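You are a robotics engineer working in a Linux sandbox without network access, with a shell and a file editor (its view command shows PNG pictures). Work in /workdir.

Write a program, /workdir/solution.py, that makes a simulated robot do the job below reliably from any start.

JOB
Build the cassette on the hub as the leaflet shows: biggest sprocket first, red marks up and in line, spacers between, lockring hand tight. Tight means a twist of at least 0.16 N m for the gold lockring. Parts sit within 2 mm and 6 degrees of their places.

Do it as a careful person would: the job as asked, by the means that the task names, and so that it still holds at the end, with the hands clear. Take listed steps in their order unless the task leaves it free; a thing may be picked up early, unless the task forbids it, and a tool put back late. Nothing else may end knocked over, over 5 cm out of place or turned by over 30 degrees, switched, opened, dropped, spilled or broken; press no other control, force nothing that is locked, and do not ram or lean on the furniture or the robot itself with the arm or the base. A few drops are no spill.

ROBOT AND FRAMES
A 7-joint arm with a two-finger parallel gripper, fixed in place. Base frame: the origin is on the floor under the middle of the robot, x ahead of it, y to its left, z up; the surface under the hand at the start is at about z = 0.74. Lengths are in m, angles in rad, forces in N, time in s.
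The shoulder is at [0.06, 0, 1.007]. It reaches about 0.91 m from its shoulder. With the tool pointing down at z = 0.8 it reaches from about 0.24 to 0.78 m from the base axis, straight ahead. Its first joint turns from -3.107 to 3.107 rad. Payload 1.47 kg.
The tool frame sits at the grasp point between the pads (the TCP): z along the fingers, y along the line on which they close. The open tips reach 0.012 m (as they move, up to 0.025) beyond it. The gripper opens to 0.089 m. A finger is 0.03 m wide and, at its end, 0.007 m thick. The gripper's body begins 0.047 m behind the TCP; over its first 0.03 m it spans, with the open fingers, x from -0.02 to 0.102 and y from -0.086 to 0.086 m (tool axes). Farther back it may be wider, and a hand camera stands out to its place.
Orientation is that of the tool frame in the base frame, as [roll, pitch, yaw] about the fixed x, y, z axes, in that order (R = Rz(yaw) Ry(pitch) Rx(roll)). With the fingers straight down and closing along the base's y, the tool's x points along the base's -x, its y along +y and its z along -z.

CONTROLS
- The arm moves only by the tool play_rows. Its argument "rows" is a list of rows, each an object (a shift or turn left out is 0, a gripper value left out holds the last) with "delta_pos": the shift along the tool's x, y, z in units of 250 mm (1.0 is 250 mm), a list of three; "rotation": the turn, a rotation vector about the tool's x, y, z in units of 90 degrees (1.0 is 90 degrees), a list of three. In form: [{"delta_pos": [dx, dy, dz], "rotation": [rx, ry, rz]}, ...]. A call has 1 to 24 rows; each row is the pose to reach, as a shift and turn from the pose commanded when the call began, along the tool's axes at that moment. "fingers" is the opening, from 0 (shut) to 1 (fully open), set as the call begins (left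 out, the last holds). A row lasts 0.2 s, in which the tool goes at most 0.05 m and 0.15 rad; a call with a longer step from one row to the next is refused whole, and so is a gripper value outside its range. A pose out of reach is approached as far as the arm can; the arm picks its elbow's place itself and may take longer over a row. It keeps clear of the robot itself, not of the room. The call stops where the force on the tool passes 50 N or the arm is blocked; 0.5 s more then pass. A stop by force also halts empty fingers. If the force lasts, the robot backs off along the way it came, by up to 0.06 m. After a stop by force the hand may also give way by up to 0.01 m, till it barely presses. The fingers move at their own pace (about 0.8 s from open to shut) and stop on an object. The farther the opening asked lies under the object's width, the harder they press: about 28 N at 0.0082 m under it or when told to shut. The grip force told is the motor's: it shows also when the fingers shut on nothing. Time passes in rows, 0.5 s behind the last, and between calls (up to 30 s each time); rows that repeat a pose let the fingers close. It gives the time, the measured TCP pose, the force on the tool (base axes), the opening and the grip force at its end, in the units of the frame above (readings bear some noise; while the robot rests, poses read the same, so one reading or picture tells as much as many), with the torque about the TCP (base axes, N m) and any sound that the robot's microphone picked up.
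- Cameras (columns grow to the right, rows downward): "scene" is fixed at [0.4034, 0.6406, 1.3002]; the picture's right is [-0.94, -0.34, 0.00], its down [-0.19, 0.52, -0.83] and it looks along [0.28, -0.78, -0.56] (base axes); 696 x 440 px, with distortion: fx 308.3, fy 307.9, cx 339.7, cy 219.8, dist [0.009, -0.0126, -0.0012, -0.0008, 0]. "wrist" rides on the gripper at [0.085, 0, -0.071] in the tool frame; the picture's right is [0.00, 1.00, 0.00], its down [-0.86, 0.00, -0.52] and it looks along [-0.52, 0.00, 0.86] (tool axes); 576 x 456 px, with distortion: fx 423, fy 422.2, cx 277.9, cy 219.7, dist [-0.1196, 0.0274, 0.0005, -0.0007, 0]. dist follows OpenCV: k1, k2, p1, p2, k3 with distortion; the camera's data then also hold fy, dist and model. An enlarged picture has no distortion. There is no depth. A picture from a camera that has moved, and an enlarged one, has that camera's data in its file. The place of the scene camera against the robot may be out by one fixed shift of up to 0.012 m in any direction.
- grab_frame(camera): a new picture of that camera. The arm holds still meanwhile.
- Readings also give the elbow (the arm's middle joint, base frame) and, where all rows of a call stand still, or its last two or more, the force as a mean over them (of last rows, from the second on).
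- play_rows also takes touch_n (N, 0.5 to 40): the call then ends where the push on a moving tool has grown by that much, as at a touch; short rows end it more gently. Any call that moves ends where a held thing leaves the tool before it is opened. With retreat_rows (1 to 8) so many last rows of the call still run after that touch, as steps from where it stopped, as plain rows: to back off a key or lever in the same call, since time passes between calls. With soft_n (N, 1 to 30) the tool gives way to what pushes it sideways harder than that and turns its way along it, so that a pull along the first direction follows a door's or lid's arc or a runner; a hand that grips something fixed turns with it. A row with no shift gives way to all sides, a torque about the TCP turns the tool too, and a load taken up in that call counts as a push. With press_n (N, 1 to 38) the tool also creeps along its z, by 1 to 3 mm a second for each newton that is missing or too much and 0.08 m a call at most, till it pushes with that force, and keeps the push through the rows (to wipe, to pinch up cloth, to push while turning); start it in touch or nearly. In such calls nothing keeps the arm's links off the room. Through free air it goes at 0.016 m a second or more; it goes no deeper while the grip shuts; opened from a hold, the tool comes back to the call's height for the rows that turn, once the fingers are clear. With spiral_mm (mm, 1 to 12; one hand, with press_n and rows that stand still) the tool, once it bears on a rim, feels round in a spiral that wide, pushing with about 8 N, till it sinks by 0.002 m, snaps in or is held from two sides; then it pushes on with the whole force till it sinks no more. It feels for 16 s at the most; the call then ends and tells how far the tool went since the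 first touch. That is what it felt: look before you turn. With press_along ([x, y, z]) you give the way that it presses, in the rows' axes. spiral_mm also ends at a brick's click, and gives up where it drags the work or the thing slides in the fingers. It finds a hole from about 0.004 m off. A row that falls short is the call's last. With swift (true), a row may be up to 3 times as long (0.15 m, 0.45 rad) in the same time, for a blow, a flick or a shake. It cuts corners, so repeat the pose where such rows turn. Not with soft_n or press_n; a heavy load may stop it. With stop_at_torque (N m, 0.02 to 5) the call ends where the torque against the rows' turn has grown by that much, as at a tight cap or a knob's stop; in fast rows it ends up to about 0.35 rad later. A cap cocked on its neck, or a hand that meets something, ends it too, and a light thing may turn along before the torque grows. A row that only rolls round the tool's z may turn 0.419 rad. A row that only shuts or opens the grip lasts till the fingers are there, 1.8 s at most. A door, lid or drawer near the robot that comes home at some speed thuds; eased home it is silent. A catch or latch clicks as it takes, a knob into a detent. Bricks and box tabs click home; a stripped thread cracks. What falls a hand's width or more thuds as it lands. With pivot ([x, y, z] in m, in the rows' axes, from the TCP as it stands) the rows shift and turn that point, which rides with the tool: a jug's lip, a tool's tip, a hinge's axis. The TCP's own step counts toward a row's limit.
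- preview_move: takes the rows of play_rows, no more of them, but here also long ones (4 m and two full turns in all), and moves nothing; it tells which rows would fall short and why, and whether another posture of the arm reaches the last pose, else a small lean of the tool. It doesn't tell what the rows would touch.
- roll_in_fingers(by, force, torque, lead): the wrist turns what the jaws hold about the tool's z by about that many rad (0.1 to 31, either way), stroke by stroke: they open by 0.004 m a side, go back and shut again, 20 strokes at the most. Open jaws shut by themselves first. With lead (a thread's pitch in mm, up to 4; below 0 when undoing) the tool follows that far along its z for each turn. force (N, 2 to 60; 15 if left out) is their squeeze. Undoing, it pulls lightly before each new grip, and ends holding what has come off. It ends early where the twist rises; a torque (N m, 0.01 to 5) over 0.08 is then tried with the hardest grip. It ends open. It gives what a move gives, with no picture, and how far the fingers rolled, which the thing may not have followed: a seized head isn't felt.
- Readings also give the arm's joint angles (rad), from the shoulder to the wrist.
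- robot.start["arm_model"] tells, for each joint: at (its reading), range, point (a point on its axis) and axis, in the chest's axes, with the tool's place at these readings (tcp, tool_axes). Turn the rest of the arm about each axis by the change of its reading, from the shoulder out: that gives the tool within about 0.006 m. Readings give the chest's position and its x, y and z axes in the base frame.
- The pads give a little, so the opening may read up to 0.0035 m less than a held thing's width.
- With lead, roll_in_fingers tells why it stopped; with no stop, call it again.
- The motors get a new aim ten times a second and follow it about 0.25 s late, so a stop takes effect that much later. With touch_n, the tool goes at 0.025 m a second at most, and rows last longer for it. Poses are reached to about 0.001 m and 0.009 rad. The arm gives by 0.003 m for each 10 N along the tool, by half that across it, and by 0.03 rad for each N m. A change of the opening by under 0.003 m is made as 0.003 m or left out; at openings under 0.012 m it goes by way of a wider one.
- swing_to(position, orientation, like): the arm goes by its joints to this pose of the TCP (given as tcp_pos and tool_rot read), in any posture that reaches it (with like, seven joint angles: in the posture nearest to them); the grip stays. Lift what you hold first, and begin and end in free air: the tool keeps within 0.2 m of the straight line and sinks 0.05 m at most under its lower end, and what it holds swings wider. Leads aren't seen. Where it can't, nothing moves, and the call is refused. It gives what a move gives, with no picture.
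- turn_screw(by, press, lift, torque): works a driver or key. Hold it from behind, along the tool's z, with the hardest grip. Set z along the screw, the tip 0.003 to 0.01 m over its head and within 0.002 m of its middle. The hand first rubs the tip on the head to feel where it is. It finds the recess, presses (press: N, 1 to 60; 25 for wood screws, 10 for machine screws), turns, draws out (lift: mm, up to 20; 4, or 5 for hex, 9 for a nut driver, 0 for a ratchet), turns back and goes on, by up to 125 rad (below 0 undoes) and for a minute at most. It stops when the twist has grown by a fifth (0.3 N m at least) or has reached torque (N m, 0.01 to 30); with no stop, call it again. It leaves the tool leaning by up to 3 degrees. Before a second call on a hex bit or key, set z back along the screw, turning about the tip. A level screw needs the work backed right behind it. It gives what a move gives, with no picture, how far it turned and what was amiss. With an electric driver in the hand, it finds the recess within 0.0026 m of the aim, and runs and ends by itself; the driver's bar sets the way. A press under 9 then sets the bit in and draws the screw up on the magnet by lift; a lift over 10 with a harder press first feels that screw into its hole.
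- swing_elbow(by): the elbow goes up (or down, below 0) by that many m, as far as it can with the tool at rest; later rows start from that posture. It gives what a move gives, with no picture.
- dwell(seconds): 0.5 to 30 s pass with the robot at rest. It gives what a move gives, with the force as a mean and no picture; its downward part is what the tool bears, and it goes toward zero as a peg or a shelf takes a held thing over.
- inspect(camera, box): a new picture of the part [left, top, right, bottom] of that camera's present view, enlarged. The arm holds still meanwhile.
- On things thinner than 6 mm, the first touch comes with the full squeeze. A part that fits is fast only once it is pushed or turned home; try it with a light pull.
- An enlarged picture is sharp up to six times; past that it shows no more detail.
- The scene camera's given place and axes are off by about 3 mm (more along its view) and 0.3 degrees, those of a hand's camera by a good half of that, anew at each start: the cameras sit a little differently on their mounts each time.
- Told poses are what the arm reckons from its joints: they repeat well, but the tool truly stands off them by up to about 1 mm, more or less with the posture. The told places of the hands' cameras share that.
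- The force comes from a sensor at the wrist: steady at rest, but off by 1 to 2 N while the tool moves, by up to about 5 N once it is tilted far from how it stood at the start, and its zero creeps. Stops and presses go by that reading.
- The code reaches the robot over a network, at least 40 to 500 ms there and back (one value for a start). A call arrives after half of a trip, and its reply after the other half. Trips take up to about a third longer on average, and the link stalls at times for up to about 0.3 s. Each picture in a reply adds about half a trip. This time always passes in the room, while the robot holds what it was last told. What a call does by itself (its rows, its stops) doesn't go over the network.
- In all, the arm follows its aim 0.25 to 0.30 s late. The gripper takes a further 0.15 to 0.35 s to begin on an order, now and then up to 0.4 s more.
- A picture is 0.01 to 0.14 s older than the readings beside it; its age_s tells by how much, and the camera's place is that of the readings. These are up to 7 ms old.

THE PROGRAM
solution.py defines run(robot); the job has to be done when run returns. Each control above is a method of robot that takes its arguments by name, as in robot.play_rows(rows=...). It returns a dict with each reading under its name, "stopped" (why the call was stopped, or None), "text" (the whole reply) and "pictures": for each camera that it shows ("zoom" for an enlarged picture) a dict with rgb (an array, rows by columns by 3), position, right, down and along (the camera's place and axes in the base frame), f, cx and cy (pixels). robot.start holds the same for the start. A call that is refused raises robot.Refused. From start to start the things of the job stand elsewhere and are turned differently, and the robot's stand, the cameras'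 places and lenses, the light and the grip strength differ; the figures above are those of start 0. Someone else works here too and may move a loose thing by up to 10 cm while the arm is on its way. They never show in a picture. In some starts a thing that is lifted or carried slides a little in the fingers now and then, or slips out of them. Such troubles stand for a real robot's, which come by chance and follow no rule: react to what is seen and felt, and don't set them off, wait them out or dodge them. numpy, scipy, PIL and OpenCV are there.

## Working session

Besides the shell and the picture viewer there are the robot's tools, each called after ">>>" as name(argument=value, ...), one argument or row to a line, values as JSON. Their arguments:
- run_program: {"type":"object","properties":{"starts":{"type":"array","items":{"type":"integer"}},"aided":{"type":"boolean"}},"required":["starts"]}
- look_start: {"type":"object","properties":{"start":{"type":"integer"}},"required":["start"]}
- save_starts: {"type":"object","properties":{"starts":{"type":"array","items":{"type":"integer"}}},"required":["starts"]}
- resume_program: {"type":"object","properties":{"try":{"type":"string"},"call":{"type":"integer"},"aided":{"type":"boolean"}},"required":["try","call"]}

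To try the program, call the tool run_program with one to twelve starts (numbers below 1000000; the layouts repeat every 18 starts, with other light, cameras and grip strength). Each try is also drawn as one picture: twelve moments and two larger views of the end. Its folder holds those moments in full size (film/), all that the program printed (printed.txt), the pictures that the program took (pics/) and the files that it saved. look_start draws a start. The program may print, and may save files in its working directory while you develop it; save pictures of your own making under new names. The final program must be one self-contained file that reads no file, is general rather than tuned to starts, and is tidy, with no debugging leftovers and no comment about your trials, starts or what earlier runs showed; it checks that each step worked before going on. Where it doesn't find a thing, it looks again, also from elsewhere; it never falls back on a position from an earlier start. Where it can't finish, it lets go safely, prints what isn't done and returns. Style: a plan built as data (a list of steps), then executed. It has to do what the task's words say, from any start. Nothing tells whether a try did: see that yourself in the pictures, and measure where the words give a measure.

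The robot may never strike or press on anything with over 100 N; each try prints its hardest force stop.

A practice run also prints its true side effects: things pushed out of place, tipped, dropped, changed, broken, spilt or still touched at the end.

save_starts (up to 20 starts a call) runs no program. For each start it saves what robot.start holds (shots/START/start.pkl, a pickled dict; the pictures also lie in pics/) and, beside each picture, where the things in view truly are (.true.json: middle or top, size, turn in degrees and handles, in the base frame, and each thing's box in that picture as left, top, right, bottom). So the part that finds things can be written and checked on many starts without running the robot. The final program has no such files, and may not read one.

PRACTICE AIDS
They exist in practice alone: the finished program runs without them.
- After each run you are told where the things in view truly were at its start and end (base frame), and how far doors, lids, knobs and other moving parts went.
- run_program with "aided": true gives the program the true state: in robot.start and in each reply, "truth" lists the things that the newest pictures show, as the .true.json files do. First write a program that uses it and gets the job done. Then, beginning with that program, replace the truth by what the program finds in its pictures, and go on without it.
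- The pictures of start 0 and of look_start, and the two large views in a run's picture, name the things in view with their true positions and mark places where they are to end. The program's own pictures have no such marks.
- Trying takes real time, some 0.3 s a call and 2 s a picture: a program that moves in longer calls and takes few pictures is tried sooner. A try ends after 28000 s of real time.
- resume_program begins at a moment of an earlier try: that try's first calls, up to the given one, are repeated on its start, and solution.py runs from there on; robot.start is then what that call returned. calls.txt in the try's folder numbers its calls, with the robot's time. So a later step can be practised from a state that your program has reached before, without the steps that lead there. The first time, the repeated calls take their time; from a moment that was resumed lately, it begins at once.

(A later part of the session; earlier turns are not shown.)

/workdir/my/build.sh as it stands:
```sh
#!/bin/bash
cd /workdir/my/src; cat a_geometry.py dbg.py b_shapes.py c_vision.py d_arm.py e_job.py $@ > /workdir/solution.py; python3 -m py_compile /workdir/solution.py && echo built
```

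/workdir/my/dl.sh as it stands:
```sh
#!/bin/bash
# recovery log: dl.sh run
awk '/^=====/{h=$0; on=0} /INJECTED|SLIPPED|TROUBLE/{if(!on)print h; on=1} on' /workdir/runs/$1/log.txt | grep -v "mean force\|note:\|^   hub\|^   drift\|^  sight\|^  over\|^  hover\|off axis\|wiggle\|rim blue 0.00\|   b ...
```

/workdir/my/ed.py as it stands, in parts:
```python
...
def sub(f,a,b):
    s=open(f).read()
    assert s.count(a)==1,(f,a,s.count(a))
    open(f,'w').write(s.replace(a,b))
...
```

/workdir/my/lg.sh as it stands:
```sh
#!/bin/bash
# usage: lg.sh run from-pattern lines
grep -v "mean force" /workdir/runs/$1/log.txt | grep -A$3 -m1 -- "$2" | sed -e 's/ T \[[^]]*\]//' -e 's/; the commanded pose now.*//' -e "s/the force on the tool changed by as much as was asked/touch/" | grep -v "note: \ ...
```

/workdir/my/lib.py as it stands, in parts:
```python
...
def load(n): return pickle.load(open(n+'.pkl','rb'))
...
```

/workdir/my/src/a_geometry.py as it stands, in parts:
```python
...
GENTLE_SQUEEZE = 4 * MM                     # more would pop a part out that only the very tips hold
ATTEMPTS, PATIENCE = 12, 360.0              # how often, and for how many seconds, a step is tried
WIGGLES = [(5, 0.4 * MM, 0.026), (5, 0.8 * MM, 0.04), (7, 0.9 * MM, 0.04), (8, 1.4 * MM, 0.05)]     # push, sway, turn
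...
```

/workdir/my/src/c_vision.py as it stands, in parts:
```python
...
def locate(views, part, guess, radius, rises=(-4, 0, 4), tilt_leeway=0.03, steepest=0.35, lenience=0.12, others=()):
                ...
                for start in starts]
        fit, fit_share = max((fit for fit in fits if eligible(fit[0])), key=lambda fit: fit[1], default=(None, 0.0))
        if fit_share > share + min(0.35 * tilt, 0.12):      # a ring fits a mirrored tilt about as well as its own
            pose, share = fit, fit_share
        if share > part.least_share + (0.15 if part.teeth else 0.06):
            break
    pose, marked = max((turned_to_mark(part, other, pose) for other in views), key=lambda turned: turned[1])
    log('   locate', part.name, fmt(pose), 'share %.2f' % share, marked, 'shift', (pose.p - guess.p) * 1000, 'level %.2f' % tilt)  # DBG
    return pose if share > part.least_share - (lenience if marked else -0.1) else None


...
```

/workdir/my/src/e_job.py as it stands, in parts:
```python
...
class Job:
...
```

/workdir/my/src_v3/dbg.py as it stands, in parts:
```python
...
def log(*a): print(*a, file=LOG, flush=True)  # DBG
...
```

```bash
cd /workdir/my; ./dl.sh 042_start107 170
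```

```text
===== put on the 13T
TROUBLE
 looking at [665.82 326.68 860.37] 502.9
 locate 13T [667.86 328.17 847.33] yaw -149.3 tilt [0.05 0.28] share 0.44 True level 0.85
 locate 13T [624.62 364.22 749.85] yaw -141.7 tilt [-11.62 10.96] share 0.70 False level 0.85
 locate 13T [769.18 314.15 747.67] yaw 166.3 tilt [-0.11 0.04] share 0.06 False level 0.00
 locate 13T [712.68 413.77 748.08] yaw -27.8 tilt [ 0.03 -0.05] share 0.07 False level 0.00
 locate 13T [625.01 363.29 746.89] yaw 161.6 tilt [-0.5 0.38] share 0.49 False level 0.00
 locate 13T [539.08 313.07 746.95] yaw 165.7 tilt [0.78 0.08] share 0.24 False level 0.00
 locate 13T [597.52 214.99 749.45] yaw 27.3 tilt [-0.06 0.64] share 0.22 False level 0.00
 locate 13T [711.96 214.59 748.18] yaw 26.2 tilt [-0.15 0.26] share 0.13 False level 0.00
 locate 13T [769.18 314.15 747.67] yaw 166.3 tilt [-0.11 0.04] share 0.06 False level 0.85
 locate 13T [712.68 413.77 748.08] yaw -27.8 tilt [ 0.03 -0.05] share 0.07 False level 0.85
 locate 13T [624.62 364.23 749.92] yaw -141.7 tilt [-11.66 11.1 ] share 0.69 False level 0.85
 locate 13T [539.08 313.07 746.95] yaw 165.7 tilt [0.78 0.08] share 0.24 False level 0.85
 locate 13T [597.52 214.99 749.45] yaw 27.3 tilt [-0.06 0.64] share 0.22 False level 0.85
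 locate 13T [711.96 214.59 748.18] yaw 26.2 tilt [-0.15 0.26] share 0.13 False level 0.85
 looking at [544.8 415.42 776.5 ] 536.6
 locate 13T [544.28 419.68 774.26] yaw -139.0 tilt [ 0.01 -0.08] share 0.38 True level 0.85
 locate 13T [624.96 364.14 749.95] yaw -141.3 tilt [-1.72 0.9 ] share 0.69 False level 0.00
 locate 13T [602.27 514.69 747.67] yaw -165.9 tilt [-0.05 0.06] share 0.09 False level 0.00
 locate 13T [485.87 486.99 776.8 ] yaw -169.2 tilt [0.4 0.62] share 0.45 True level 0.00
 locate 13T [429.57 415.99 748.62] yaw -27.4 tilt [ 0.17 -0.02] share 0.21 False level 0.00
 locate 13T [487.17 315.74 747.51] yaw -26.7 tilt [-0.3 0.14] share 0.22 False level 0.00
 locate 13T [624.95 364.14 749.94] yaw -141.3 tilt [-1.79 0.84] share 0.69 False level 0.00
 locate 13T [625.16 364.14 747.41] yaw -141.4 tilt [-11.79 9.91] share 0.97 False level 0.17
 grip: cost 25.5 wrists 77 65 lean 38 gap 3.2 hublean 22 slant 0.6
 above t 578.0 p [618.9 369.6 822.9] F [-0.1, -0.2, 0.4] w 0.066 g 0.0
 locate 13T [624.36 363.59 749.04] yaw -141.7 tilt [-11.91 11.34] share 0.81 False level 0.00
 grip: cost 23.5 wrists 78 66 lean 38 gap 3.5 hublean 21 slant 0.2
 down -0.3 t 584.2 p [618.9 368.8 767.7] F [-0.2, -0.1, 0.4] w 0.066 g 0.1
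 grip t 585.7 p [618.5 370. 769.3] F [-0.4, 1.8, 3.0] w 0.0548 g 28.2
 SLIPPED t 587.4 p [619. 369.1 779.8] F [0.0, 0.2, 0.6] w 0.0403 g 0.0
TROUBLE it slipped out of the fingers
 looking at [665.82 326.68 860.37] 601.3
 locate 13T [667.79 327.91 849.86] yaw -121.0 tilt [0.58 0.26] share 0.45 True level 0.85
 locate 13T [622.84 357.53 752.73] yaw -89.3 tilt [-6.01 3.73] share 0.45 True level 0.85
 locate 13T [739.4 362.69 747.27] yaw 82.8 tilt [-0.03 -0.08] share 0.13 False level 0.00
 locate 13T [682.19 462.84 748.04] yaw -137.7 tilt [-0.05 -0.07] share 0.08 False level 0.00
 locate 13T [567.34 461.82 748.99] yaw -137.0 tilt [-0.13 0.15] share 0.22 False level 0.00
 locate 13T [509.82 362.55 747.84] yaw -28.8 tilt [0.33 0.33] share 0.17 False level 0.00
 locate 13T [567.06 263.35 748. ] yaw 55.7 tilt [ 0.03 -0.21] share 0.28 False level 0.00
 locate 13T [682.13 262.63 748.27] yaw 0.5 tilt [0.09 0.19] share 0.20 False level 0.00
 locate 13T [739.4 362.69 747.27] yaw 82.8 tilt [-0.03 -0.08] share 0.13 False level 0.85
 locate 13T [682.19 462.84 748.04] yaw -137.7 tilt [-0.05 -0.07] share 0.08 False level 0.85
 locate 13T [567.34 461.82 748.99] yaw -137.0 tilt [-0.13 0.15] share 0.22 False level 0.85
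 locate 13T [509.82 362.55 747.84] yaw -28.8 tilt [0.33 0.33] share 0.17 False level 0.85
 locate 13T [567.06 263.35 748. ] yaw 55.7 tilt [ 0.03 -0.21] share 0.28 False level 0.85
 locate 13T [662.05 328.08 841.13] yaw -130.7 tilt [ 22.21 -12.31] share 0.37 True level 0.85
 looking at [544.8 415.42 776.5 ] 635.0
 locate 13T [623.26 358.05 748.91] yaw -143.7 tilt [-0.55 0.38] share 0.94 False level 0.00
 grip: cost 48.4 wrists 79 66 lean 49 gap 1.7 hublean 48 slant 0.1
 above t 647.3 p [615.6 366.4 824.4] F [0.0, 0.0, 0.4] w 0.0657 g 0.0
 locate 13T [623.27 357.26 749.53] yaw -143.6 tilt [-0.51 0.38] share 0.95 False level 0.00
 grip: cost 50.0 wrists 65 52 lean 49 gap 0.9 hublean 48 slant 0.0
 down -0.5 t 653.4 p [619.1 359.9 769.2] F [-0.1, 0.1, 0.9] w 0.0657 g 0.1
 not arrived [-3.2 -1.95 0.74 -2.95 -0.24 5.47] None
 grip t 655.3 p [615.9 358. 770.4] F [-11.5, -7.3, 7.0] w 0.0571 g 24.6
 weight 1.10 of 0.34
 awkward? strain 0.0 lean 48 roll 0 overhang 5.1
 put back: cost 0.0 lean 48
 locate 13T [424.58 558.28 806.06] yaw -54.5 tilt [1.31 1.24] share 0.81 False level 0.00
 back -0.4 t 669.1 p [418.3 555.7 799.7] F [0.3, 0.6, 1.1] w 0.0548 g 16.6
TROUBLE the 13T has to be gripped afresh
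 grip: cost 0.2 wrists -137 -86 lean 0 gap 27.4 hublean 0 slant 0.0
 above t 690.9 p [421.9 560.8 823.2] F [0.1, 0.6, 0.5] w 0.066 g 0.1
 locate 13T [422.12 560.91 777.56] yaw -55.2 tilt [0.1 0.28] share 1.00 False level 0.00
 grip: cost 0.5 wrists -137 -86 lean 0 gap 27.8 hublean -0 slant 0.1
 down 0.4 t 695.2 p [422.7 560.6 795.8] F [0.0, 0.3, 0.4] w 0.066 g 0.0
 grip t 696.8 p [422.4 560.7 795.7] F [0.2, 0.3, 0.8] w 0.0548 g 27.6
 weight 0.40 of 0.34
 awkward? strain 0.0 lean -0 roll 0 overhang 4.3
 locate 13T [688.39 278.06 888.68] yaw -134.8 tilt [-0.08 0.09] share 0.89 False level 0.00
 locate 13T [666.7 325.54 879.31] yaw -134.8 tilt [3.45 1.82] share 0.91 False level 0.00
 on rim 1.3 t 711.3 p [664.7 328.4 876. ] F [0.2, 0.1, 1.1] w 0.0548 g 27.6
 level t 725.7 p [654.5 330.2 899.7] F [0.2, 0.1, 1.1] w 0.0703 g 0.1
[0.445, 0.745, 0.431, 1.808, -2.117, 1.438, 2.454]
 locate 13T [665.95 326.96 861.24] yaw -154.7 tilt [-0.22 0.34] share 0.92 False level 0.00
 level grip t 732.1 p [654.2 330.3 864.3] F [-0.3, 0.0, 1.4] w 0.0548 g 27.6
 rolled t 739.5 p [654.2 330.6 952.6] F [0.2, -0.1, 0.4] w 0.0548 g 28.0
[0.527, 0.515, 0.265, 1.787, -1.759, 1.059, -0.922]
 lowered 6.6 t 745.1 p [654.2 331. 867.7] F [-0.3, -0.2, 3.5] w 0.0548 g 28.3
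TROUBLE the 13T lay face down
 looking at [666.32 326.68 859.7 ] 765.3
 locate 13T [659.91 328.04 857.24] yaw 124.5 tilt [-18.86 0.71] share 0.81 True level 0.17
 grip: cost 6.9 wrists 29 -70 lean 27 gap 72.7 hublean 8 slant 0.3
 above t 773.9 p [656.7 327.5 904.5] F [0.1, 0.3, 0.4] w 0.0657 g 0.1
 locate 13T [659.91 327.81 857.58] yaw 124.2 tilt [-20.86 0.67] share 0.90 True level 0.00
 grip: cost 6.4 wrists 29 -70 lean 27 gap 73.0 hublean 6 slant 0.2
 down 0.4 t 778.2 p [656.6 327.5 877.1] F [0.2, 0.3, 0.9] w 0.0657 g 0.0
 grip t 779.5 p [656.6 327.5 877.3] F [0.0, 0.4, 0.9] w 0.0548 g 27.7
 weight 0.70 of 0.34
 awkward? strain 0.0 lean 6 roll -0 overhang 4.2
 locate 13T [674.97 266.34 887.99] yaw -133.9 tilt [-1.21 -1.37] share 0.88 True level 0.00
 locate 13T [665.16 326.3 876.42] yaw -134.9 tilt [-0.07 0.11] share 0.91 True level 0.00
 insert -4.8 goal -7.3 seat -8.4 t 796.6 p [666.9 331.1 873.8] F [-0.1, 0.5, 1.0] w 0.0548 g 27.2
 insert -8.2 goal -7.3 seat -8.4 t 800.2 p [666.6 331. 870.4] F [-1.9, -0.2, 4.8] w 0.0548 g 27.9
 seat: -0.31 over, share 0.72 [ 0.15 -0.13 1.27]
```

View /workdir/runs/042_start107/film.png

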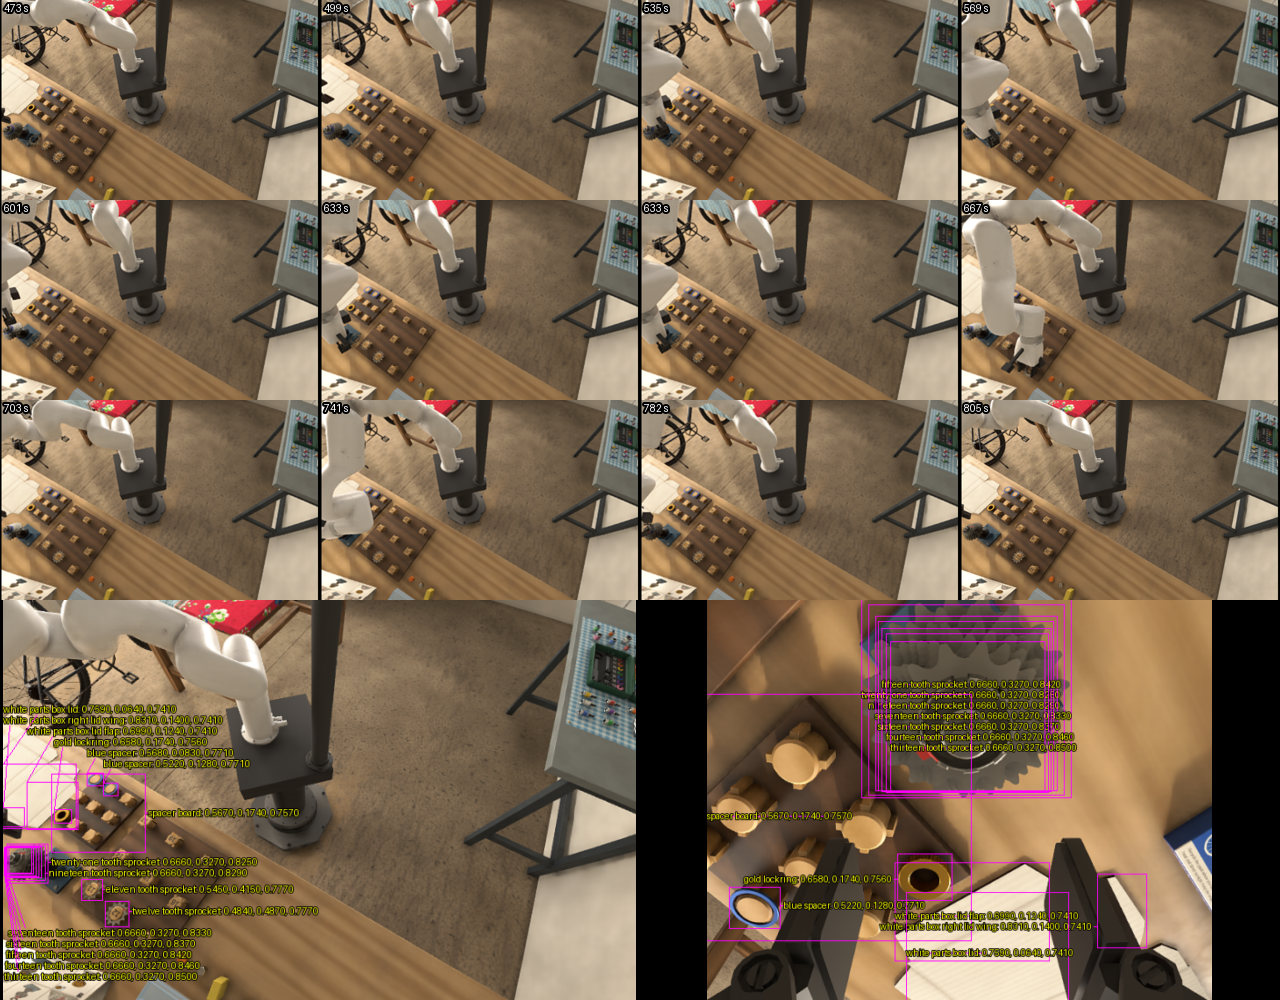

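```bash
cd /workdir/my; python3 - <<'E'
from ed import *
sub('c_vision.py', "(lenience if marked else -0.1)", "(lenience if marked else -0.04)")
sub('a_geometry.py', "ATTEMPTS, PATIENCE = 12, 360.0 ", "ATTEMPTS, PATIENCE = 12, 500.0 ")
open('x8.py','w').write('''

_line_up = Job.line_up
TO_FLIP = {21, 15, 11}
def line_up(self):
    _line_up(self)
    if self.load.part.teeth in TO_FLIP:
        TO_FLIP.remove(self.load.part.teeth); log('INJECTED flip')
        self.load.face_up = False
Job.line_up = line_up
''')
E
./build.sh x8.py
```

```text
built
```

>>> run_program(
  starts=[0,3,8,14],
)

```text
start 0: the program ran to its end; ended at 509 s after 246 calls; force stops 0; side effects: cs cog is still touched; picture: runs/043_start0/film.png
truly, at the start (base frame, m): twenty-one tooth sprocket middle [0.326, 0.022, 0.777], turned -108.0 degrees; blue spacer middle [0.298, -0.326, 0.771], turned -85.0 degrees; nineteen tooth sprocket middle [0.32, -0.092, 0.777], turned -105.0 degrees; blue spacer middle [0.304, -0.389, 0.771], turned -85.0 degrees; seventeen tooth sprocket middle [0.316, -0.194, 0.777], turned -69.0 degrees; blue spacer middle [0.31, -0.453, 0.771], turned -85.0 degrees; sixteen tooth sprocket middle [0.438, 0.022, 0.777], turned -120.0 degrees; blue spacer middle [0.362, -0.32, 0.771], turned -85.0 degrees; fifteen tooth sprocket middle [0.426, -0.078, 0.777], turned -84.0 degrees; blue spacer middle [0.368, -0.383, 0.771], turned -85.0 degrees; fourteen tooth sprocket middle [0.418, -0.18, 0.777], turned -75.0 degrees; blue spacer middle [0.374, -0.447, 0.771], turned -85.0 degrees; thirteen tooth sprocket middle [0.532, 0.012, 0.777], turned -113.0 degrees; blue spacer middle [0.426, -0.314, 0.771], turned -85.0 degrees; twelve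 tooth sprocket middle [0.522, -0.084, 0.777], turned -122.0 degrees; blue spacer middle [0.432, -0.377, 0.771], turned -85.0 degrees
truly, at the end (base frame, m): twenty-one tooth sprocket middle [0.339, 0.021, 0.901], turned 123.0 degrees; nineteen tooth sprocket middle [0.32, -0.092, 0.777], turned -105.0 degrees; seventeen tooth sprocket middle [0.316, -0.194, 0.777], turned -69.0 degrees; blue spacer middle [0.31, -0.453, 0.771], turned -85.0 degrees; sixteen tooth sprocket middle [0.438, 0.022, 0.777], turned -120.0 degrees; blue spacer middle [0.362, -0.32, 0.771], turned -85.0 degrees; fifteen tooth sprocket middle [0.426, -0.078, 0.777], turned -84.0 degrees; blue spacer middle [0.368, -0.383, 0.771], turned -85.0 degrees; fourteen tooth sprocket middle [0.418, -0.18, 0.777], turned -75.0 degrees; blue spacer middle [0.374, -0.447, 0.771], turned -85.0 degrees; thirteen tooth sprocket middle [0.532, 0.012, 0.777], turned -113.0 degrees; blue spacer middle [0.426, -0.314, 0.771], turned -85.0 degrees; twelve tooth sprocket middle [0.522, -0.084, 0.777], turned -122.0 degrees; blue spacer middle [0.432, -0.377, 0.771], turned -85.0 degrees; eleven tooth sprocket middle [0.512, -0.178, 0.777], turned -107.0 degrees; gold lockring middle [0.438, -0.441, 0.756], turned -85.0 degrees
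Trying to put on the 21-tooth sprocket: the 21-tooth sprocket lay face down
Trying to put on the 21-tooth sprocket: the 21-tooth sprocket couldn't be brought back
Trying to put on the 21-tooth sprocket: the 21-tooth sprocket couldn't be brought back
Trying to put on the 21-tooth sprocket: the 21-tooth sprocket couldn't be brought back
Trying to put on the 21-tooth sprocket: the 21-tooth sprocket couldn't be brought back
Trying to put on the 21-tooth sprocket: the 21-tooth sprocket couldn't be brought back
Trying to put on the 21-tooth sprocket: the 21-tooth sprocket couldn't be brought back
Trying to put on the 21-tooth sprocket: the 21-tooth sprocket couldn't be brought back
Trying to put on the 21-tooth sprocket: the 21-tooth sprocket couldn't be brought back
Trying to put on the 21-tooth sprocket: the 21-tooth sprocket couldn't be brought back
Trying to put on the 21-tooth sprocket: the 21-tooth sprocket couldn't be brought back
Trying to put on the 21-tooth sprocket: the 21-tooth sprocket couldn't be brought back
Trying to let go: the 21-tooth sprocket couldn't be brought back
Trying to let go: the 21-tooth sprocket couldn't be brought back
Trying to let go: the 21-tooth sprocket couldn't be brought back
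Trying to let go: the 21-tooth sprocket couldn't be brought back
Trying to let go: the 21-tooth sprocket couldn't be brought back
Trying to let go: the 21-tooth sprocket couldn't be brought back
Trying to let go: the 21-tooth sprocket couldn't be brought back
Trying to let go: the 21-tooth sprocket couldn't be brought back
Trying to let go: the 21-tooth sprocket couldn't be brought back
Trying to let go: the 21-tooth sprocket couldn't be brought back
Trying to let go: the 21-tooth sprocket couldn't be brought back
Trying to let go: the 21-tooth sprocket couldn't be brought back
Not done: put on the 21-tooth sprocket; put on spacer 1; put on the 19-tooth sprocket; put on spacer 2; put on the 17-tooth sprocket; put on spacer 3; put on the 16-tooth sprocket; put on spacer 4; put on the 15-tooth sprocket; put on spacer 5; put on the 14-tooth sprocket; put on spacer 6; put on the 13-tooth sprocket; put on spacer 7; put on the 12-tooth sprocket; put on spacer 8; put on the 11-tooth sprocket; put on the lockring; screw the lockring tight; take the hand away

start 3: the program ran to its end; ended at 306 s after 324 calls; force stops 0; side effects: none; picture: runs/043_start3/film.png
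truly, at the start (base frame, m): twenty-one tooth sprocket middle [0.366, 0.298, 0.777], turned -61.0 degrees; blue spacer middle [0.595, 0.083, 0.771], turned -44.0 degrees; nineteen tooth sprocket middle [0.444, 0.215, 0.777], turned -59.0 degrees; blue spacer middle [0.642, 0.039, 0.771], turned -44.0 degrees; seventeen tooth sprocket middle [0.515, 0.142, 0.777], turned -23.0 degrees; blue spacer middle [0.688, -0.006, 0.771], turned -44.0 degrees; sixteen tooth sprocket middle [0.444, 0.379, 0.777], turned -73.0 degrees; blue spacer middle [0.64, 0.129, 0.771], turned -44.0 degrees; fifteen tooth sprocket middle [0.508, 0.302, 0.777], turned -38.0 degrees; blue spacer middle [0.686, 0.085, 0.771], turned -44.0 degrees; fourteen tooth sprocket middle [0.576, 0.226, 0.777], turned -29.0 degrees; blue spacer middle [0.732, 0.041, 0.771], turned -44.0 degrees; thirteen tooth sprocket middle [0.515, 0.44, 0.777], turned -66.0 degrees; blue spacer middle [0.684, 0.175, 0.771], turned -44.0 degrees; twelve tooth sprocket middle [0.578, 0.367, 0.777], turned -76.0 degrees; blue spacer middle [0.73, 0.131, 0.771], turned -44.0 degrees
truly, at the end (base frame, m): twenty-one tooth sprocket middle [0.366, 0.299, 0.777], turned 160.0 degrees; blue spacer middle [0.595, 0.083, 0.771], turned -44.0 degrees; nineteen tooth sprocket middle [0.444, 0.215, 0.777], turned -59.0 degrees; seventeen tooth sprocket middle [0.515, 0.142, 0.777], turned -23.0 degrees; sixteen tooth sprocket middle [0.444, 0.379, 0.777], turned -73.0 degrees; fifteen tooth sprocket middle [0.508, 0.302, 0.777], turned -38.0 degrees; fourteen tooth sprocket middle [0.576, 0.226, 0.777], turned -29.0 degrees; thirteen tooth sprocket middle [0.515, 0.44, 0.777], turned -66.0 degrees; blue spacer middle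 [0.684, 0.175, 0.771], turned -44.0 degrees; twelve tooth sprocket middle [0.578, 0.367, 0.777], turned -76.0 degrees; blue spacer middle [0.73, 0.131, 0.771], turned -44.0 degrees; eleven tooth sprocket middle [0.639, 0.295, 0.777], turned -60.0 degrees; gold lockring middle [0.77, 0.101, 0.756], turned -126.0 degrees; sprocket board middle [0.509, 0.294, 0.76], turned -45.0 degrees; orange filler cap middle [0.457, 0.514, 0.746], turned -45.0 degrees; round magnet middle [0.415, 0.55, 0.751], turned -45.0 degrees
Trying to put on the 21-tooth sprocket: the 21-tooth sprocket lay face down
Trying to put on the 21-tooth sprocket: the 21-tooth sprocket has to be gripped afresh
Trying to put on the 21-tooth sprocket: the hub wasn't found
Trying to put on the 21-tooth sprocket: the hub wasn't found
Trying to put on the 21-tooth sprocket: the hub wasn't found
Trying to put on the 21-tooth sprocket: the 21-tooth sprocket has to be gripped afresh
Trying to put on the 21-tooth sprocket: the hub wasn't found
Trying to put on the 21-tooth sprocket: the hub wasn't found
Trying to put on the 21-tooth sprocket: the hub wasn't found
Trying to put on the 21-tooth sprocket: the 21-tooth sprocket has to be gripped afresh
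Trying to put on the 21-tooth sprocket: the hub wasn't found
Trying to put on the 21-tooth sprocket: the hub wasn't found
Not done: put on the 21-tooth sprocket; put on spacer 1; put on the 19-tooth sprocket; put on spacer 2; put on the 17-tooth sprocket; put on spacer 3; put on the 16-tooth sprocket; put on spacer 4; put on the 15-tooth sprocket; put on spacer 5; put on the 14-tooth sprocket; put on spacer 6; put on the 13-tooth sprocket; put on spacer 7; put on the 12-tooth sprocket; put on spacer 8; put on the 11-tooth sprocket; put on the lockring; screw the lockring tight; take the hand away

start 8: the program ran to its end; ended at 987 s after 523 calls; force stops 0; side effects: none; picture: runs/043_start8/film.png
truly, at the start (base frame, m): twenty-one tooth sprocket middle [0.308, 0.054, 0.777], turned -105.0 degrees; blue spacer middle [0.321, -0.272, 0.771], turned -88.0 degrees; nineteen tooth sprocket middle [0.308, -0.06, 0.777], turned -102.0 degrees; blue spacer middle [0.323, -0.336, 0.771], turned -88.0 degrees; seventeen tooth sprocket middle [0.309, -0.162, 0.777], turned -66.0 degrees; blue spacer middle [0.325, -0.4, 0.771], turned -88.0 degrees; sixteen tooth sprocket middle [0.42, 0.059, 0.777], turned -117.0 degrees; blue spacer middle [0.385, -0.27, 0.771], turned -88.0 degrees; fifteen tooth sprocket middle [0.413, -0.041, 0.777], turned -81.0 degrees; blue spacer middle [0.387, -0.334, 0.771], turned -88.0 degrees; fourteen tooth sprocket middle [0.41, -0.143, 0.777], turned -72.0 degrees; blue spacer middle [0.389, -0.397, 0.771], turned -88.0 degrees; thirteen tooth sprocket middle [0.514, 0.054, 0.777], turned -110.0 degrees; blue spacer middle [0.449, -0.267, 0.771], turned -88.0 degrees; twelve tooth sprocket middle [0.509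, -0.042, 0.777], turned -119.0 degrees; blue spacer middle [0.451, -0.331, 0.771], turned -88.0 degrees
truly, at the end (base frame, m): twenty-one tooth sprocket middle [0.552, -0.29, 0.825], turned -90.0 degrees; nineteen tooth sprocket middle [0.552, -0.29, 0.829], turned -90.0 degrees; seventeen tooth sprocket middle [0.552, -0.29, 0.833], turned -90.0 degrees; blue spacer middle [0.552, -0.29, 0.856], turned -30.0 degrees; sixteen tooth sprocket middle [0.552, -0.29, 0.837], turned -90.0 degrees; fifteen tooth sprocket middle [0.552, -0.29, 0.842], turned -90.0 degrees; fourteen tooth sprocket middle [0.552, -0.29, 0.846], turned -90.0 degrees; thirteen tooth sprocket middle [0.552, -0.29, 0.85], turned -90.0 degrees; twelve tooth sprocket middle [0.552, -0.29, 0.854], turned -90.0 degrees; eleven tooth sprocket middle [0.552, -0.29, 0.86], turned -111.0 degrees; gold lockring middle [0.552, -0.29, 0.863], turned 67.0 degrees; spacer board middle [0.387, -0.333, 0.757], turned -88.0 degrees; leaflet middle [0.79, -0.201, 0.873], turned -107.0 degrees; white parts box lid flap middle [0.432, -0.457, 0.741], turned to 0.0 degrees (shut 90.0, open 0.0); sprocket board middle [0.405, -0.048, 0.76], turned -88.0 degrees; white parts box right lid wing middle [0.536, -0.539, 0.741], turned to 0.0 degrees (shut 90.0, open 0.0)
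truly, parts that move: white parts box lid flap turns from 90 (shut) to 0 (open) degrees: 0 at the start, 0 to 0 on the way, 0 at the end; white parts box right lid wing turns from 90 (shut) to 0 (open) degrees: 0 at the start, 0 to 0 on the way, 0 at the end
Trying to put on the 21-tooth sprocket: the level hand doesn't get round the 21-tooth sprocket
Trying to put on the 15-tooth sprocket: the level hand doesn't get round the 15-tooth sprocket
Trying to put on the 11-tooth sprocket: the level hand doesn't get round the 11-tooth sprocket
Trying to screw the lockring tight: the lockring binds before it is home
Trying to screw the lockring tight: the lockring binds before it is home
The cassette is built and its lockring is tight.

start 14: the program ran to its end; ended at 543 s after 296 calls; force stops 0; side effects: none; picture: runs/043_start14/film.png
truly, at the start (base frame, m): twenty-one tooth sprocket middle [0.366, 0.376, 0.777], turned -66.0 degrees; blue spacer middle [0.578, 0.138, 0.771], turned -43.0 degrees; nineteen tooth sprocket middle [0.437, 0.287, 0.777], turned -64.0 degrees; blue spacer middle [0.625, 0.094, 0.771], turned -43.0 degrees; seventeen tooth sprocket middle [0.502, 0.209, 0.777], turned -27.0 degrees; blue spacer middle [0.672, 0.05, 0.771], turned -43.0 degrees; sixteen tooth sprocket middle [0.45, 0.451, 0.777], turned -78.0 degrees; blue spacer middle [0.621, 0.184, 0.771], turned -43.0 degrees; fifteen tooth sprocket middle [0.507, 0.368, 0.777], turned -42.0 degrees; blue spacer middle [0.668, 0.141, 0.771], turned -43.0 degrees; fourteen tooth sprocket middle [0.569, 0.287, 0.777], turned -33.0 degrees; blue spacer middle [0.715, 0.097, 0.771], turned -43.0 degrees; thirteen tooth sprocket middle [0.526, 0.506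, 0.777], turned -71.0 degrees; blue spacer middle [0.665, 0.231, 0.771], turned -43.0 degrees; twelve tooth sprocket middle [0.583, 0.428, 0.777], turned -81.0 degrees; blue spacer middle [0.712, 0.188, 0.771], turned -43.0 degrees
truly, at the end (base frame, m): twenty-one tooth sprocket middle [0.772, 0.291, 0.825], turned -45.0 degrees; blue spacer middle [0.577, 0.135, 0.771], turned -42.0 degrees; nineteen tooth sprocket middle [0.437, 0.287, 0.777], turned -64.0 degrees; blue spacer middle [0.624, 0.092, 0.771], turned -42.0 degrees; seventeen tooth sprocket middle [0.502, 0.209, 0.777], turned -27.0 degrees; blue spacer middle [0.671, 0.049, 0.771], turned -42.0 degrees; sixteen tooth sprocket middle [0.45, 0.451, 0.777], turned -78.0 degrees; blue spacer middle [0.62, 0.183, 0.771], turned -42.0 degrees; fifteen tooth sprocket middle [0.507, 0.368, 0.777], turned -42.0 degrees; blue spacer middle [0.667, 0.14, 0.771], turned -42.0 degrees; fourteen tooth sprocket middle [0.569, 0.287, 0.777], turned -33.0 degrees; blue spacer middle [0.714, 0.097, 0.771], turned -42.0 degrees; thirteen tooth sprocket middle [0.526, 0.506, 0.777], turned -71.0 degrees; blue spacer middle [0.652, 0.229, 0.766], turned -52.0 degrees; twelve tooth sprocket middle [0.583, 0.428, 0.777], turned -81.0 degrees; blue spacer middle [0.711, 0.187, 0.771], turned -43.0 degrees
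Trying to put on the 21-tooth sprocket: the 21-tooth sprocket lay face down
Trying to put on the 21-tooth sprocket: the 21-tooth sprocket has to be gripped afresh
Trying to put on the 21-tooth sprocket: it slipped out of the fingers
Trying to put on the 21-tooth sprocket: it slipped out of the fingers
Trying to put on the 21-tooth sprocket: it slipped out of the fingers
Trying to put on the 21-tooth sprocket: the 21-tooth sprocket has to be gripped afresh
Trying to put on spacer 1: the spacer couldn't be brought over the hub
Trying to put on spacer 1: the spacer couldn't be brought over the hub
Trying to put on spacer 1: the spacer couldn't be brought over the hub
Trying to put on spacer 1: the spacer has to be gripped afresh
Trying to put on spacer 1: the spacer couldn't be brought over the hub
Trying to put on spacer 1: the spacer couldn't be brought over the hub
Trying to put on spacer 1: the spacer couldn't be brought over the hub
Trying to put on spacer 1: the spacer has to be gripped afresh
Trying to put on spacer 1: the spacer couldn't be brought over the hub
Trying to put on spacer 1: the spacer couldn't be brought over the hub
Trying to put on spacer 1: the spacer couldn't be brought over the hub
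Trying to put on spacer 1: the spacer has to be gripped afresh
Not done: put on spacer 1; put on the 19-tooth sprocket; put on spacer 2; put on the 17-tooth sprocket; put on spacer 3; put on the 16-tooth sprocket; put on spacer 4; put on the 15-tooth sprocket; put on spacer 5; put on the 14-tooth sprocket; put on spacer 6; put on the 13-tooth sprocket; put on spacer 7; put on the 12-tooth sprocket; put on spacer 8; put on the 11-tooth sprocket; put on the lockring; screw the lockring tight; take the hand away
```

```bash
cd /workdir/my; ./dl.sh 043_start0 170 | head -48; grep "note:" ../runs/043_start0/log.txt | grep -v "mean force\|stopped in row" | head -8 | cut -c1-260
```

```text
===== put on the 21T
INJECTED flip
 on rim 1.2 t 89.5 p [ 554.9 -337.1 868.4] F [0.1, 0.1, 0.4] w 0.0868 g 27.8
 level t 101.6 p [ 550.3 -338.4 886.3] F [0.4, -0.2, 0.5] w 0.0888 g 0.1
[-0.508, 0.637, -0.522, 2.075, 2.023, 1.593, -2.574]
 locate 21T [ 554.87 -335.78 856.46] yaw 160.6 tilt [4.99 1.05] share 0.95 True level 0.00
 level grip t 108.3 p [ 551.5 -336.6 848.3] F [0.4, -0.5, 0.6] w 0.0864 g 27.3
 rolled t 116.2 p [ 554.7 -335.4 955.1] F [0.1, 0.0, -0.2] w 0.0868 g 27.8
[-0.524, 0.323, -0.414, 2.077, 1.719, 1.166, 0.822]
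 lowered 0.9 t 122.2 p [ 554.2 -335.8 867.7] F [0.3, 0.0, -0.1] w 0.0868 g 28.3
TROUBLE the 21T lay face down
 looking at [ 553.86 -338.3 857.99] 144.1
 locate 21T [ 558.68 -334.4 853.83] yaw -13.7 tilt [30.02 14.74] share 0.85 False level 0.51
 grip: cost 4.9 wrists -63 108 lean 0 gap 77.4 hublean 36 slant 1.3
 above t 158.5 p [ 558.5 -334.2 889.6] F [-0.1, 0.2, 0.2] w 0.0888 g 0.2
 locate 21T [ 558.55 -334.61 853.05] yaw -123.2 tilt [30.03 14.11] share 0.87 False level 0.00
 grip: cost 3.4 wrists -56 -5 lean 0 gap 81.6 hublean 35 slant 1.1
 down -0.1 t 163.8 p [ 558.7 -334.5 860.9] F [0.2, 0.2, 0.0] w 0.0888 g 0.0
 grip t 165.5 p [ 558.7 -334.6 861.4] F [0.0, -0.1, 0.8] w 0.0868 g 28.4
 weight 0.70 of 0.88
 awkward? strain 0.0 lean 35 roll -1 overhang 13.8
 put back: cost 0.0 lean 35
 not arrived [ 12.07 -15.61 99.58 -23.48 28.07 -36.28] None
 unwinding [0.855, -2.018, -1.028, 3.159, -1.424, 1.574, 0.709]
 not arrived [ 13.67 -0.11 103.08 -25.24 26.75 -22.43] None
 locate 21T [337.82 23.1 909.33] yaw -146.2 tilt [1.57 1.82] share 0.78 False level 0.00
 not arrived [ 13.26 -0.24 113.13 -33.71 25.17 -23.67] None
TROUBLE the 21T couldn't be brought back
 awkward? strain 0.0 lean 35 roll -2 overhang 13.9
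 put back: cost 0.0 lean 35
 not arrived [ 6.46 0.16 107.63 -29.75 18.49 -21.51] None
 unwinding [0.949, -2.019, -0.937, 3.161, -1.374, 1.595, 0.775]
 not arrived [ 10.86 0.46 102.33 -35.9 19.86 -19.55] None
 locate 21T [335.06 24.16 908.84] yaw -146.1 tilt [1.14 2.06] share 0.78 False level 0.00
 not arrived [ 11.57 1.05 117.34 -35.38 17.86 -20.53] None
TROUBLE the 21T couldn't be brought back
 awkward? strain 0.0 lean 35 roll -2 overhang 13.9
 put back: cost 0.0 lean 35
 not arrived [ 5.87 0.65 109.64 -32.15 12.17 -21.82] None
 unwinding [0.958, -2.021, -0.922, 3.161, -1.367, 1.599, 0.778]
 not arrived [ 9.77 0.45 102.54 -37.13 18.69 -20.65] None
 locate 21T [334.67 23.88 908.62] yaw -146.2 tilt [1.34 2.14] share 0.77 False level 0.00
 not arrived [ 10.96 0.86 117.02 -36.27 20.83 -19.38] None
TROUBLE the 21T couldn't be brought back
 put back: cost 0.0 lean 35
 not arrived [ 5.76 0.86 108.92 -33.76 14.06 -20.25] None
 unwinding [0.96, -2.019, -0.923, 3.161, -1.368, 1.6, 0.778]
 not arrived [ 13.76 1.46 103.02 -34.33 28.06 -19.46] None
   note: ['out of reach, approached as far as the arm can: row 19 (row 19: joint 2, 4 at its end (1 is at the shoulder); short by 0.02 m and 0.035 rad)']
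   note: ['out of reach, approached as far as the arm can: row 9 (row 9: joint 4 at its end (1 is at the shoulder); short by 0.014 m and 0.035 rad)']
   note: ['out of reach, approached as far as the arm can: row 2 (row 2: joint 2, 4 at its end (1 is at the shoulder); short by 0.005 m and 0.0 rad)']
   note: ['out of reach, approached as far as the arm can: row 2 (row 2: joint 2, 4 at its end (1 is at the shoulder); short by 0.012 m and 0.017 rad)']
   note: ['out of reach, approached as far as the arm can: row 9 (row 9: joint 2, 4 at its end (1 is at the shoulder); short by 0.011 m and 0.017 rad)']
   note: ['out of reach, approached as far as the arm can: row 1 (row 1: joint 2, 4 at its end (1 is at the shoulder); short by 0.004 m and 0.0 rad)']
   note: ['out of reach, approached as far as the arm can: row 2 (row 2: joint 2, 4 at its end (1 is at the shoulder); short by 0.012 m and 0.017 rad)']
   note: ['out of reach, approached as far as the arm can: row 9 (row 9: joint 2, 4 at its end (1 is at the shoulder); short by 0.011 m and 0.017 rad)']
```

```bash
cd /workdir/my; ./lg.sh 043_start3 "INJECTED" 62 190 | sed 's/ err \[[^]]*\]//'
```

```text
INJECTED flip
  on rim 0.7 t 48.2 p [779.8 219.8 871.9] F [0.3, -0.1, 0.7] w 0.0868 g 27.7 q [0.54 0.58]
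  level t 59.2 p [768.9 222.8 889.1] F [-1.3, -1.1, 1.2] w 0.0888 g 0.1 q [-0.13  2.36]
[0.667, 0.965, -0.126, 1.358, -1.717, 1.197, 2.356]
   locate 21-tooth sprocket [772.45 219.5  861.26] yaw -155.0 tilt [-0.26 -2.06] share 0.97 True shift [ 0.35 -0.44  0.33] level 0.00
  level grip t 64.9 p [769.4 221.5 853.9] F [-1.6, -0.6, 1.3] w 0.0868 g 27.5 q [-0.13  2.4 ]
  rolled t 72.2 p [771.8 219.8 959.1] F [-1.0, -0.8, -0.2] w 0.0868 g 28.1 q [-0.11 -1.1 ]
[0.607, 0.754, -0.106, 1.379, -1.449, 1.005, -1.101]
  lowered 5.0 t 78.5 p [772.1 220.2 873.4] F [-0.7, -0.9, 0.9] w 0.0868 g 28.0 q [-0.13 -0.95]
TROUBLE the 21-tooth sprocket lay face down
  looking at [771.89 219.97 860.25] 94.8
   locate 21-tooth sprocket [774.99 216.61 857.3 ] yaw 78.7 tilt [ 17.61 -27.49] share 0.87 False shift [ 3.1  -3.36 -2.95] level 0.51
  grip: cost 37.5 wrists 67 -86 lean 38 gap 74.1 hublean 72 slant 3.2
  above t 110.7 p [773.6 218.1 897.4] F [-0.1, -0.3, 0.6] w 0.0888 g 0.1 q [-1.1   1.19]
   locate 21-tooth sprocket [775.11 215.99 856.95] yaw 78.7 tilt [ 17.63 -27.34] share 0.93 False shift [ 0.12 -0.62 -0.35] level 0.00
  grip: cost 37.6 wrists 67 -85 lean 38 gap 73.8 hublean 72 slant 3.1
  down -0.5 t 115.0 p [773.6 217.7 868.1] F [-0.3, -0.2, 0.7] w 0.0888 g 0.0 q [-1.08  1.2 ]
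  grip t 116.2 p [773.2 217.9 869.7] F [-0.3, -0.1, 1.2] w 0.0863 g 28.4 q [-1.08  1.2 ]
  weight 1.20 of 0.88
  awkward? strain 1.1 lean 72 roll 4 overhang 12.4
  put back: cost 0.0 lean 72
   locate 21-tooth sprocket [366.62 297.37 806.91] yaw 163.8 tilt [ 0.53 -0.54] share 0.92 False shift [-0.05 -0.54 -0.57] level 0.00
  back 0.2 t 130.4 p [357.6 294.1 787.2] F [-0.5, -0.2, -0.1] w 0.0863 g 28.3 q [-0.58  0.81]
TROUBLE the 21-tooth sprocket has to be gripped afresh
  grip: cost 3.5 wrists 85 -2 lean 16 gap 22.9 hublean 16 slant 0.0
  above t 148.2 p [372.6 293.3 816.3] F [-0.1, 0.0, 0.3] w 0.0888 g 0.1 q [-0.05 -1.25]
   locate 21-tooth sprocket [365.77 297.84 777.6 ] yaw 165.0 tilt [-0.09 -0.04] share 0.94 False shift [-0.46  0.28  0.13] level 0.00
  grip: cost 3.6 wrists 85 -2 lean 16 gap 23.0 hublean 16 slant 0.1
  down 0.3 t 152.4 p [370.9 293.8 788.8] F [-0.2, -0.4, 0.0] w 0.0888 g 0.1 q [-0.04 -1.21]
  grip t 153.7 p [370.7 293.8 788.9] F [-0.6, -0.3, 0.9] w 0.0868 g 27.9 q [-0.04 -1.21]
  weight 1.00 of 0.88
  awkward? strain 0.0 lean 16 roll 0 overhang 5.7
   note: ['out of reach, approached as far as the arm can: row 16 (row 16: the arm is stretched; short by 0.006 m and 0.017 rad)']
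   not arrived [ -69.39   19.3    11.85    5.02    2.37 -245.7 ] None
   unwinding [0.325, 1.155, 0.435, 0.405, 2.642, -1.354, -2.733]
   note: ['out of reach, approached as far as the arm can: row 2 (row 2: the arm is stretched; short by 0.019 m and 0.052 rad)']
   not arrived [  52.49   20.07  -80.1    16.7  -236.48    3.32] None
   note: ['out of reach, approached as far as the arm can: row 2 (row 2: the arm is stretched; short by 0.02 m and 0.052 rad)']
   not arrived [ -83.49   14.     27.55  -14.23   39.19 -242.65] None
  sight t 162.6 p [627.8 212.8 926.9] F [0.3, 0.0, -0.3] w 0.0868 g 27.9 q [ 0.48 -2.73]
   hub [770.39 218.47 858.25] yaw -134.9 tilt [ 0. -0.] share 0.00 moved [-1.5 -1.5 -2. ]
   note: ['out of reach, approached as far as the arm can: row 2 (row 2: the arm is stretched; short by 0.031 m and 0.087 rad)']
   not arrived [  53.18   19.58  -74.8    22.3  -242.98   -0.19] None
TROUBLE the hub wasn't found
  awkward? strain 0.0 lean 16 roll 0 overhang 5.7
   note: ['out of reach, approached as far as the arm can: row 2 (row 2: the arm is stretched; short by 0.021 m and 0.052 rad)']
   not arrived [ -82.99   13.8    32.65   -9.72   36.07 -233.63] None
   unwinding [0.307, 1.122, 0.51, 0.419, 2.588, -1.424, -2.737]
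   note: ['out of reach, approached as far as the arm can: row 2 (row 2: joint 6 at its end (1 is at the shoulder); short by 0.01 m and 0.035 rad)']
   not arrived [  39.67   14.29  -59.4    24.93 -199.48    1.36] None
   note: ['out of reach, approached as far as the arm can: row 2 (row 2: the arm is stretched; short by 0.024 m and 0.052 rad)']
   not arrived [ -96.09    8.     47.35  -14.06   78.24 -233.27] None
  sight t 170.7 p [615.2 206.8 946.7] F [0.0, 0.0, -1.0] w 0.0868 g 27.4 q [ 0.67 -2.71]
   hub [770.39 218.47 858.25] yaw -134.9 tilt [ 0. -0.] share 0.00 moved [-1.5 -1.5 -2. ]
   note: ['out of reach, approached as far as the arm can: row 2 (row 2: the arm is stretched; short by 0.034 m and 0.087 rad)']
   not arrived [  37.99   13.72  -57.2    22.23 -195.75    0.16] None
swing refused (np.float64(0.17453292519943295), 0.68)
swing refused (np.float64(0.5235987755982988), 0.68)
swing refused (np.float64(0.2617993877991494), 0.43)
swing refused (np.float64(0.7853981633974483), 0.43)
swing refused (np.float64(-0.17453292519943295), 0.68)
```

```bash
cd /workdir/my; ./dl.sh 043_start8 150 | grep -v "^ locate.*share 0.[0-4]" | awk '/^=====/{p=($0 ~ /21T|11T|lockring/)} p' | grep -v "turned\|regrip" | head -70; grep "note:" ../runs/043_start8/log.txt | grep -v "mean force\|stopped in row" | head -4 | cut -c1-260
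```

```text
===== put on the 21T
INJECTED flip
 on rim 1.6 t 51.3 p [ 552.4 -290.1 870.1] F [-0.1, -0.3, 0.0] w 0.0868 g 27.6
 level t 65.3 p [ 551.6 -286.8 887.3] F [0.1, 0.3, -0.3] w 0.0888 g 0.1
[0.77, 1.642, -1.276, 1.606, 2.859, -0.578, -1.112]
 locate 21T [ 552.46 -290.58 860.65] yaw 159.8 tilt [ 2.01 -0.1 ] share 0.91 True level 0.00
 not arrived [ 20.84 -10.88 -72. -1321.74 541.27 148.42] None
TROUBLE the level hand doesn't get round the 21T
 not arrived [ 8.27 14.55 -1.68 33.84 -9.55 20.27] None
 seat: -3.00 over, share 0.00 [0. 0. 0.]
 not arrived [ 0.76 -16.58 -18.1 -341.07 104.38 -12.8 ] None
 looking at [ 551.48 -290.37 858.88] 91.4
 locate 21T [ 552.22 -290.24 861.14] yaw 159.8 tilt [ 2.07 -0.7 ] share 0.68 True level 0.85
 grip: cost 0.7 wrists -10 -31 lean 0 gap 82.8 hublean 2 slant 0.0
 above t 109.1 p [ 552.3 -290.2 898.1] F [-0.1, 0.3, -0.2] w 0.0888 g 0.0
 locate 21T [ 552.08 -290.15 860.41] yaw 159.8 tilt [ 2.15 -0.04] share 0.84 True level 0.00
 grip: cost 1.4 wrists -27 -48 lean 0 gap 82.1 hublean 2 slant 0.1
 down 0.0 t 113.6 p [ 552.4 -290.2 869.5] F [-0.2, 0.2, 0.2] w 0.0888 g 0.1
 grip t 114.8 p [ 552.1 -290.3 869.3] F [-0.3, 0.1, 0.2] w 0.0868 g 27.6
 weight 0.90 of 0.88
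 awkward? strain 0.0 lean 2 roll 0 overhang 5.1
 locate 21T [ 497.36 -307.14 886.28] yaw 179.8 tilt [ 0.01 -0.56] share 0.84 True level 0.00
 locate 21T [ 551.41 -291.2 875.64] yaw 179.9 tilt [0.09 0.05] share 0.87 True level 0.00
 insert -4.7 goal -33.4 seat -33.4 t 126.4 p [ 551.3 -290.9 863.5] F [-0.4, 0.1, 0.0] w 0.0868 g 27.9
 insert -34.0 goal -33.4 seat -33.4 t 129.9 p [ 550.9 -290.6 834.2] F [-0.7, 0.5, 2.4] w 0.0868 g 27.7
 seat: -0.31 over, share 0.73 [-0.18 -0.19 0.2 ]
===== put on the 11T
INJECTED flip
 on rim 0.8 t 717.5 p [ 551.7 -290.1 879.5] F [0.1, 0.2, 0.0] w 0.0468 g 28.0
 level t 731.9 p [ 550.3 -277.2 907. ] F [-0.5, 0.4, -0.2] w 0.0616 g 0.1
[-0.159, 1.016, 0.14, 1.639, 1.393, -1.546, -0.501]
 locate 11T [ 551.93 -290.55 859.89] yaw 159.9 tilt [0.17 0.41] share 0.79 True level 0.00
 not arrived [ 2.52 0.39 -14.6 -316.96 63.59 3.19] None
TROUBLE the level hand doesn't get round the 11T
 seat: -1.60 over, share 0.33 [0.02 0.27 3.9 ]
 locate 11T [ 552.14 -289.54 860.2 ] yaw 159.7 tilt [0.27 0.44] share 0.71 True level 0.34
 lies at [0.46 0.58 0.87] seat -0.1
===== screw the lockring tight
TROUBLE the lockring binds before it is home
 stroke 0.0 2.2999999999999994
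 locate lockring [ 551.94 -290.53 868. ] yaw 0.0 tilt [ 0.01 -0.06] share 0.61 True level 0.00
 ring at 10.38
 held 0.28
TROUBLE the lockring binds before it is home
 stroke 0.0 2.2999999999999994
 locate lockring [ 551.97 -290.85 867.86] yaw -0.0 tilt [-0.04 -0.03] share 0.61 True level 0.00
 ring at 10.25
 held 0.32
   note: ['the forearm leant on something, up to 5 N', 'hardest press of base, trunk or arm so far: 56 N', 'stops so far: 1']
   note: ['out of reach, approached as far as the arm can: row 5 (row 5: the arm is stretched; short by 0.001 m and 0.052 rad)', 'hardest press of base, trunk or arm so far: 56 N', 'stops so far: 1']
   note: ['out of reach, approached as far as the arm can: row 11 (row 11: joint 6 at its end (1 is at the shoulder); short by 0.003 m and 0.07 rad)', 'hardest press of base, trunk or arm so far: 56 N', 'stops so far: 1']
   note: ['hardest press of base, trunk or arm so far: 56 N', 'stops so far: 1']
```

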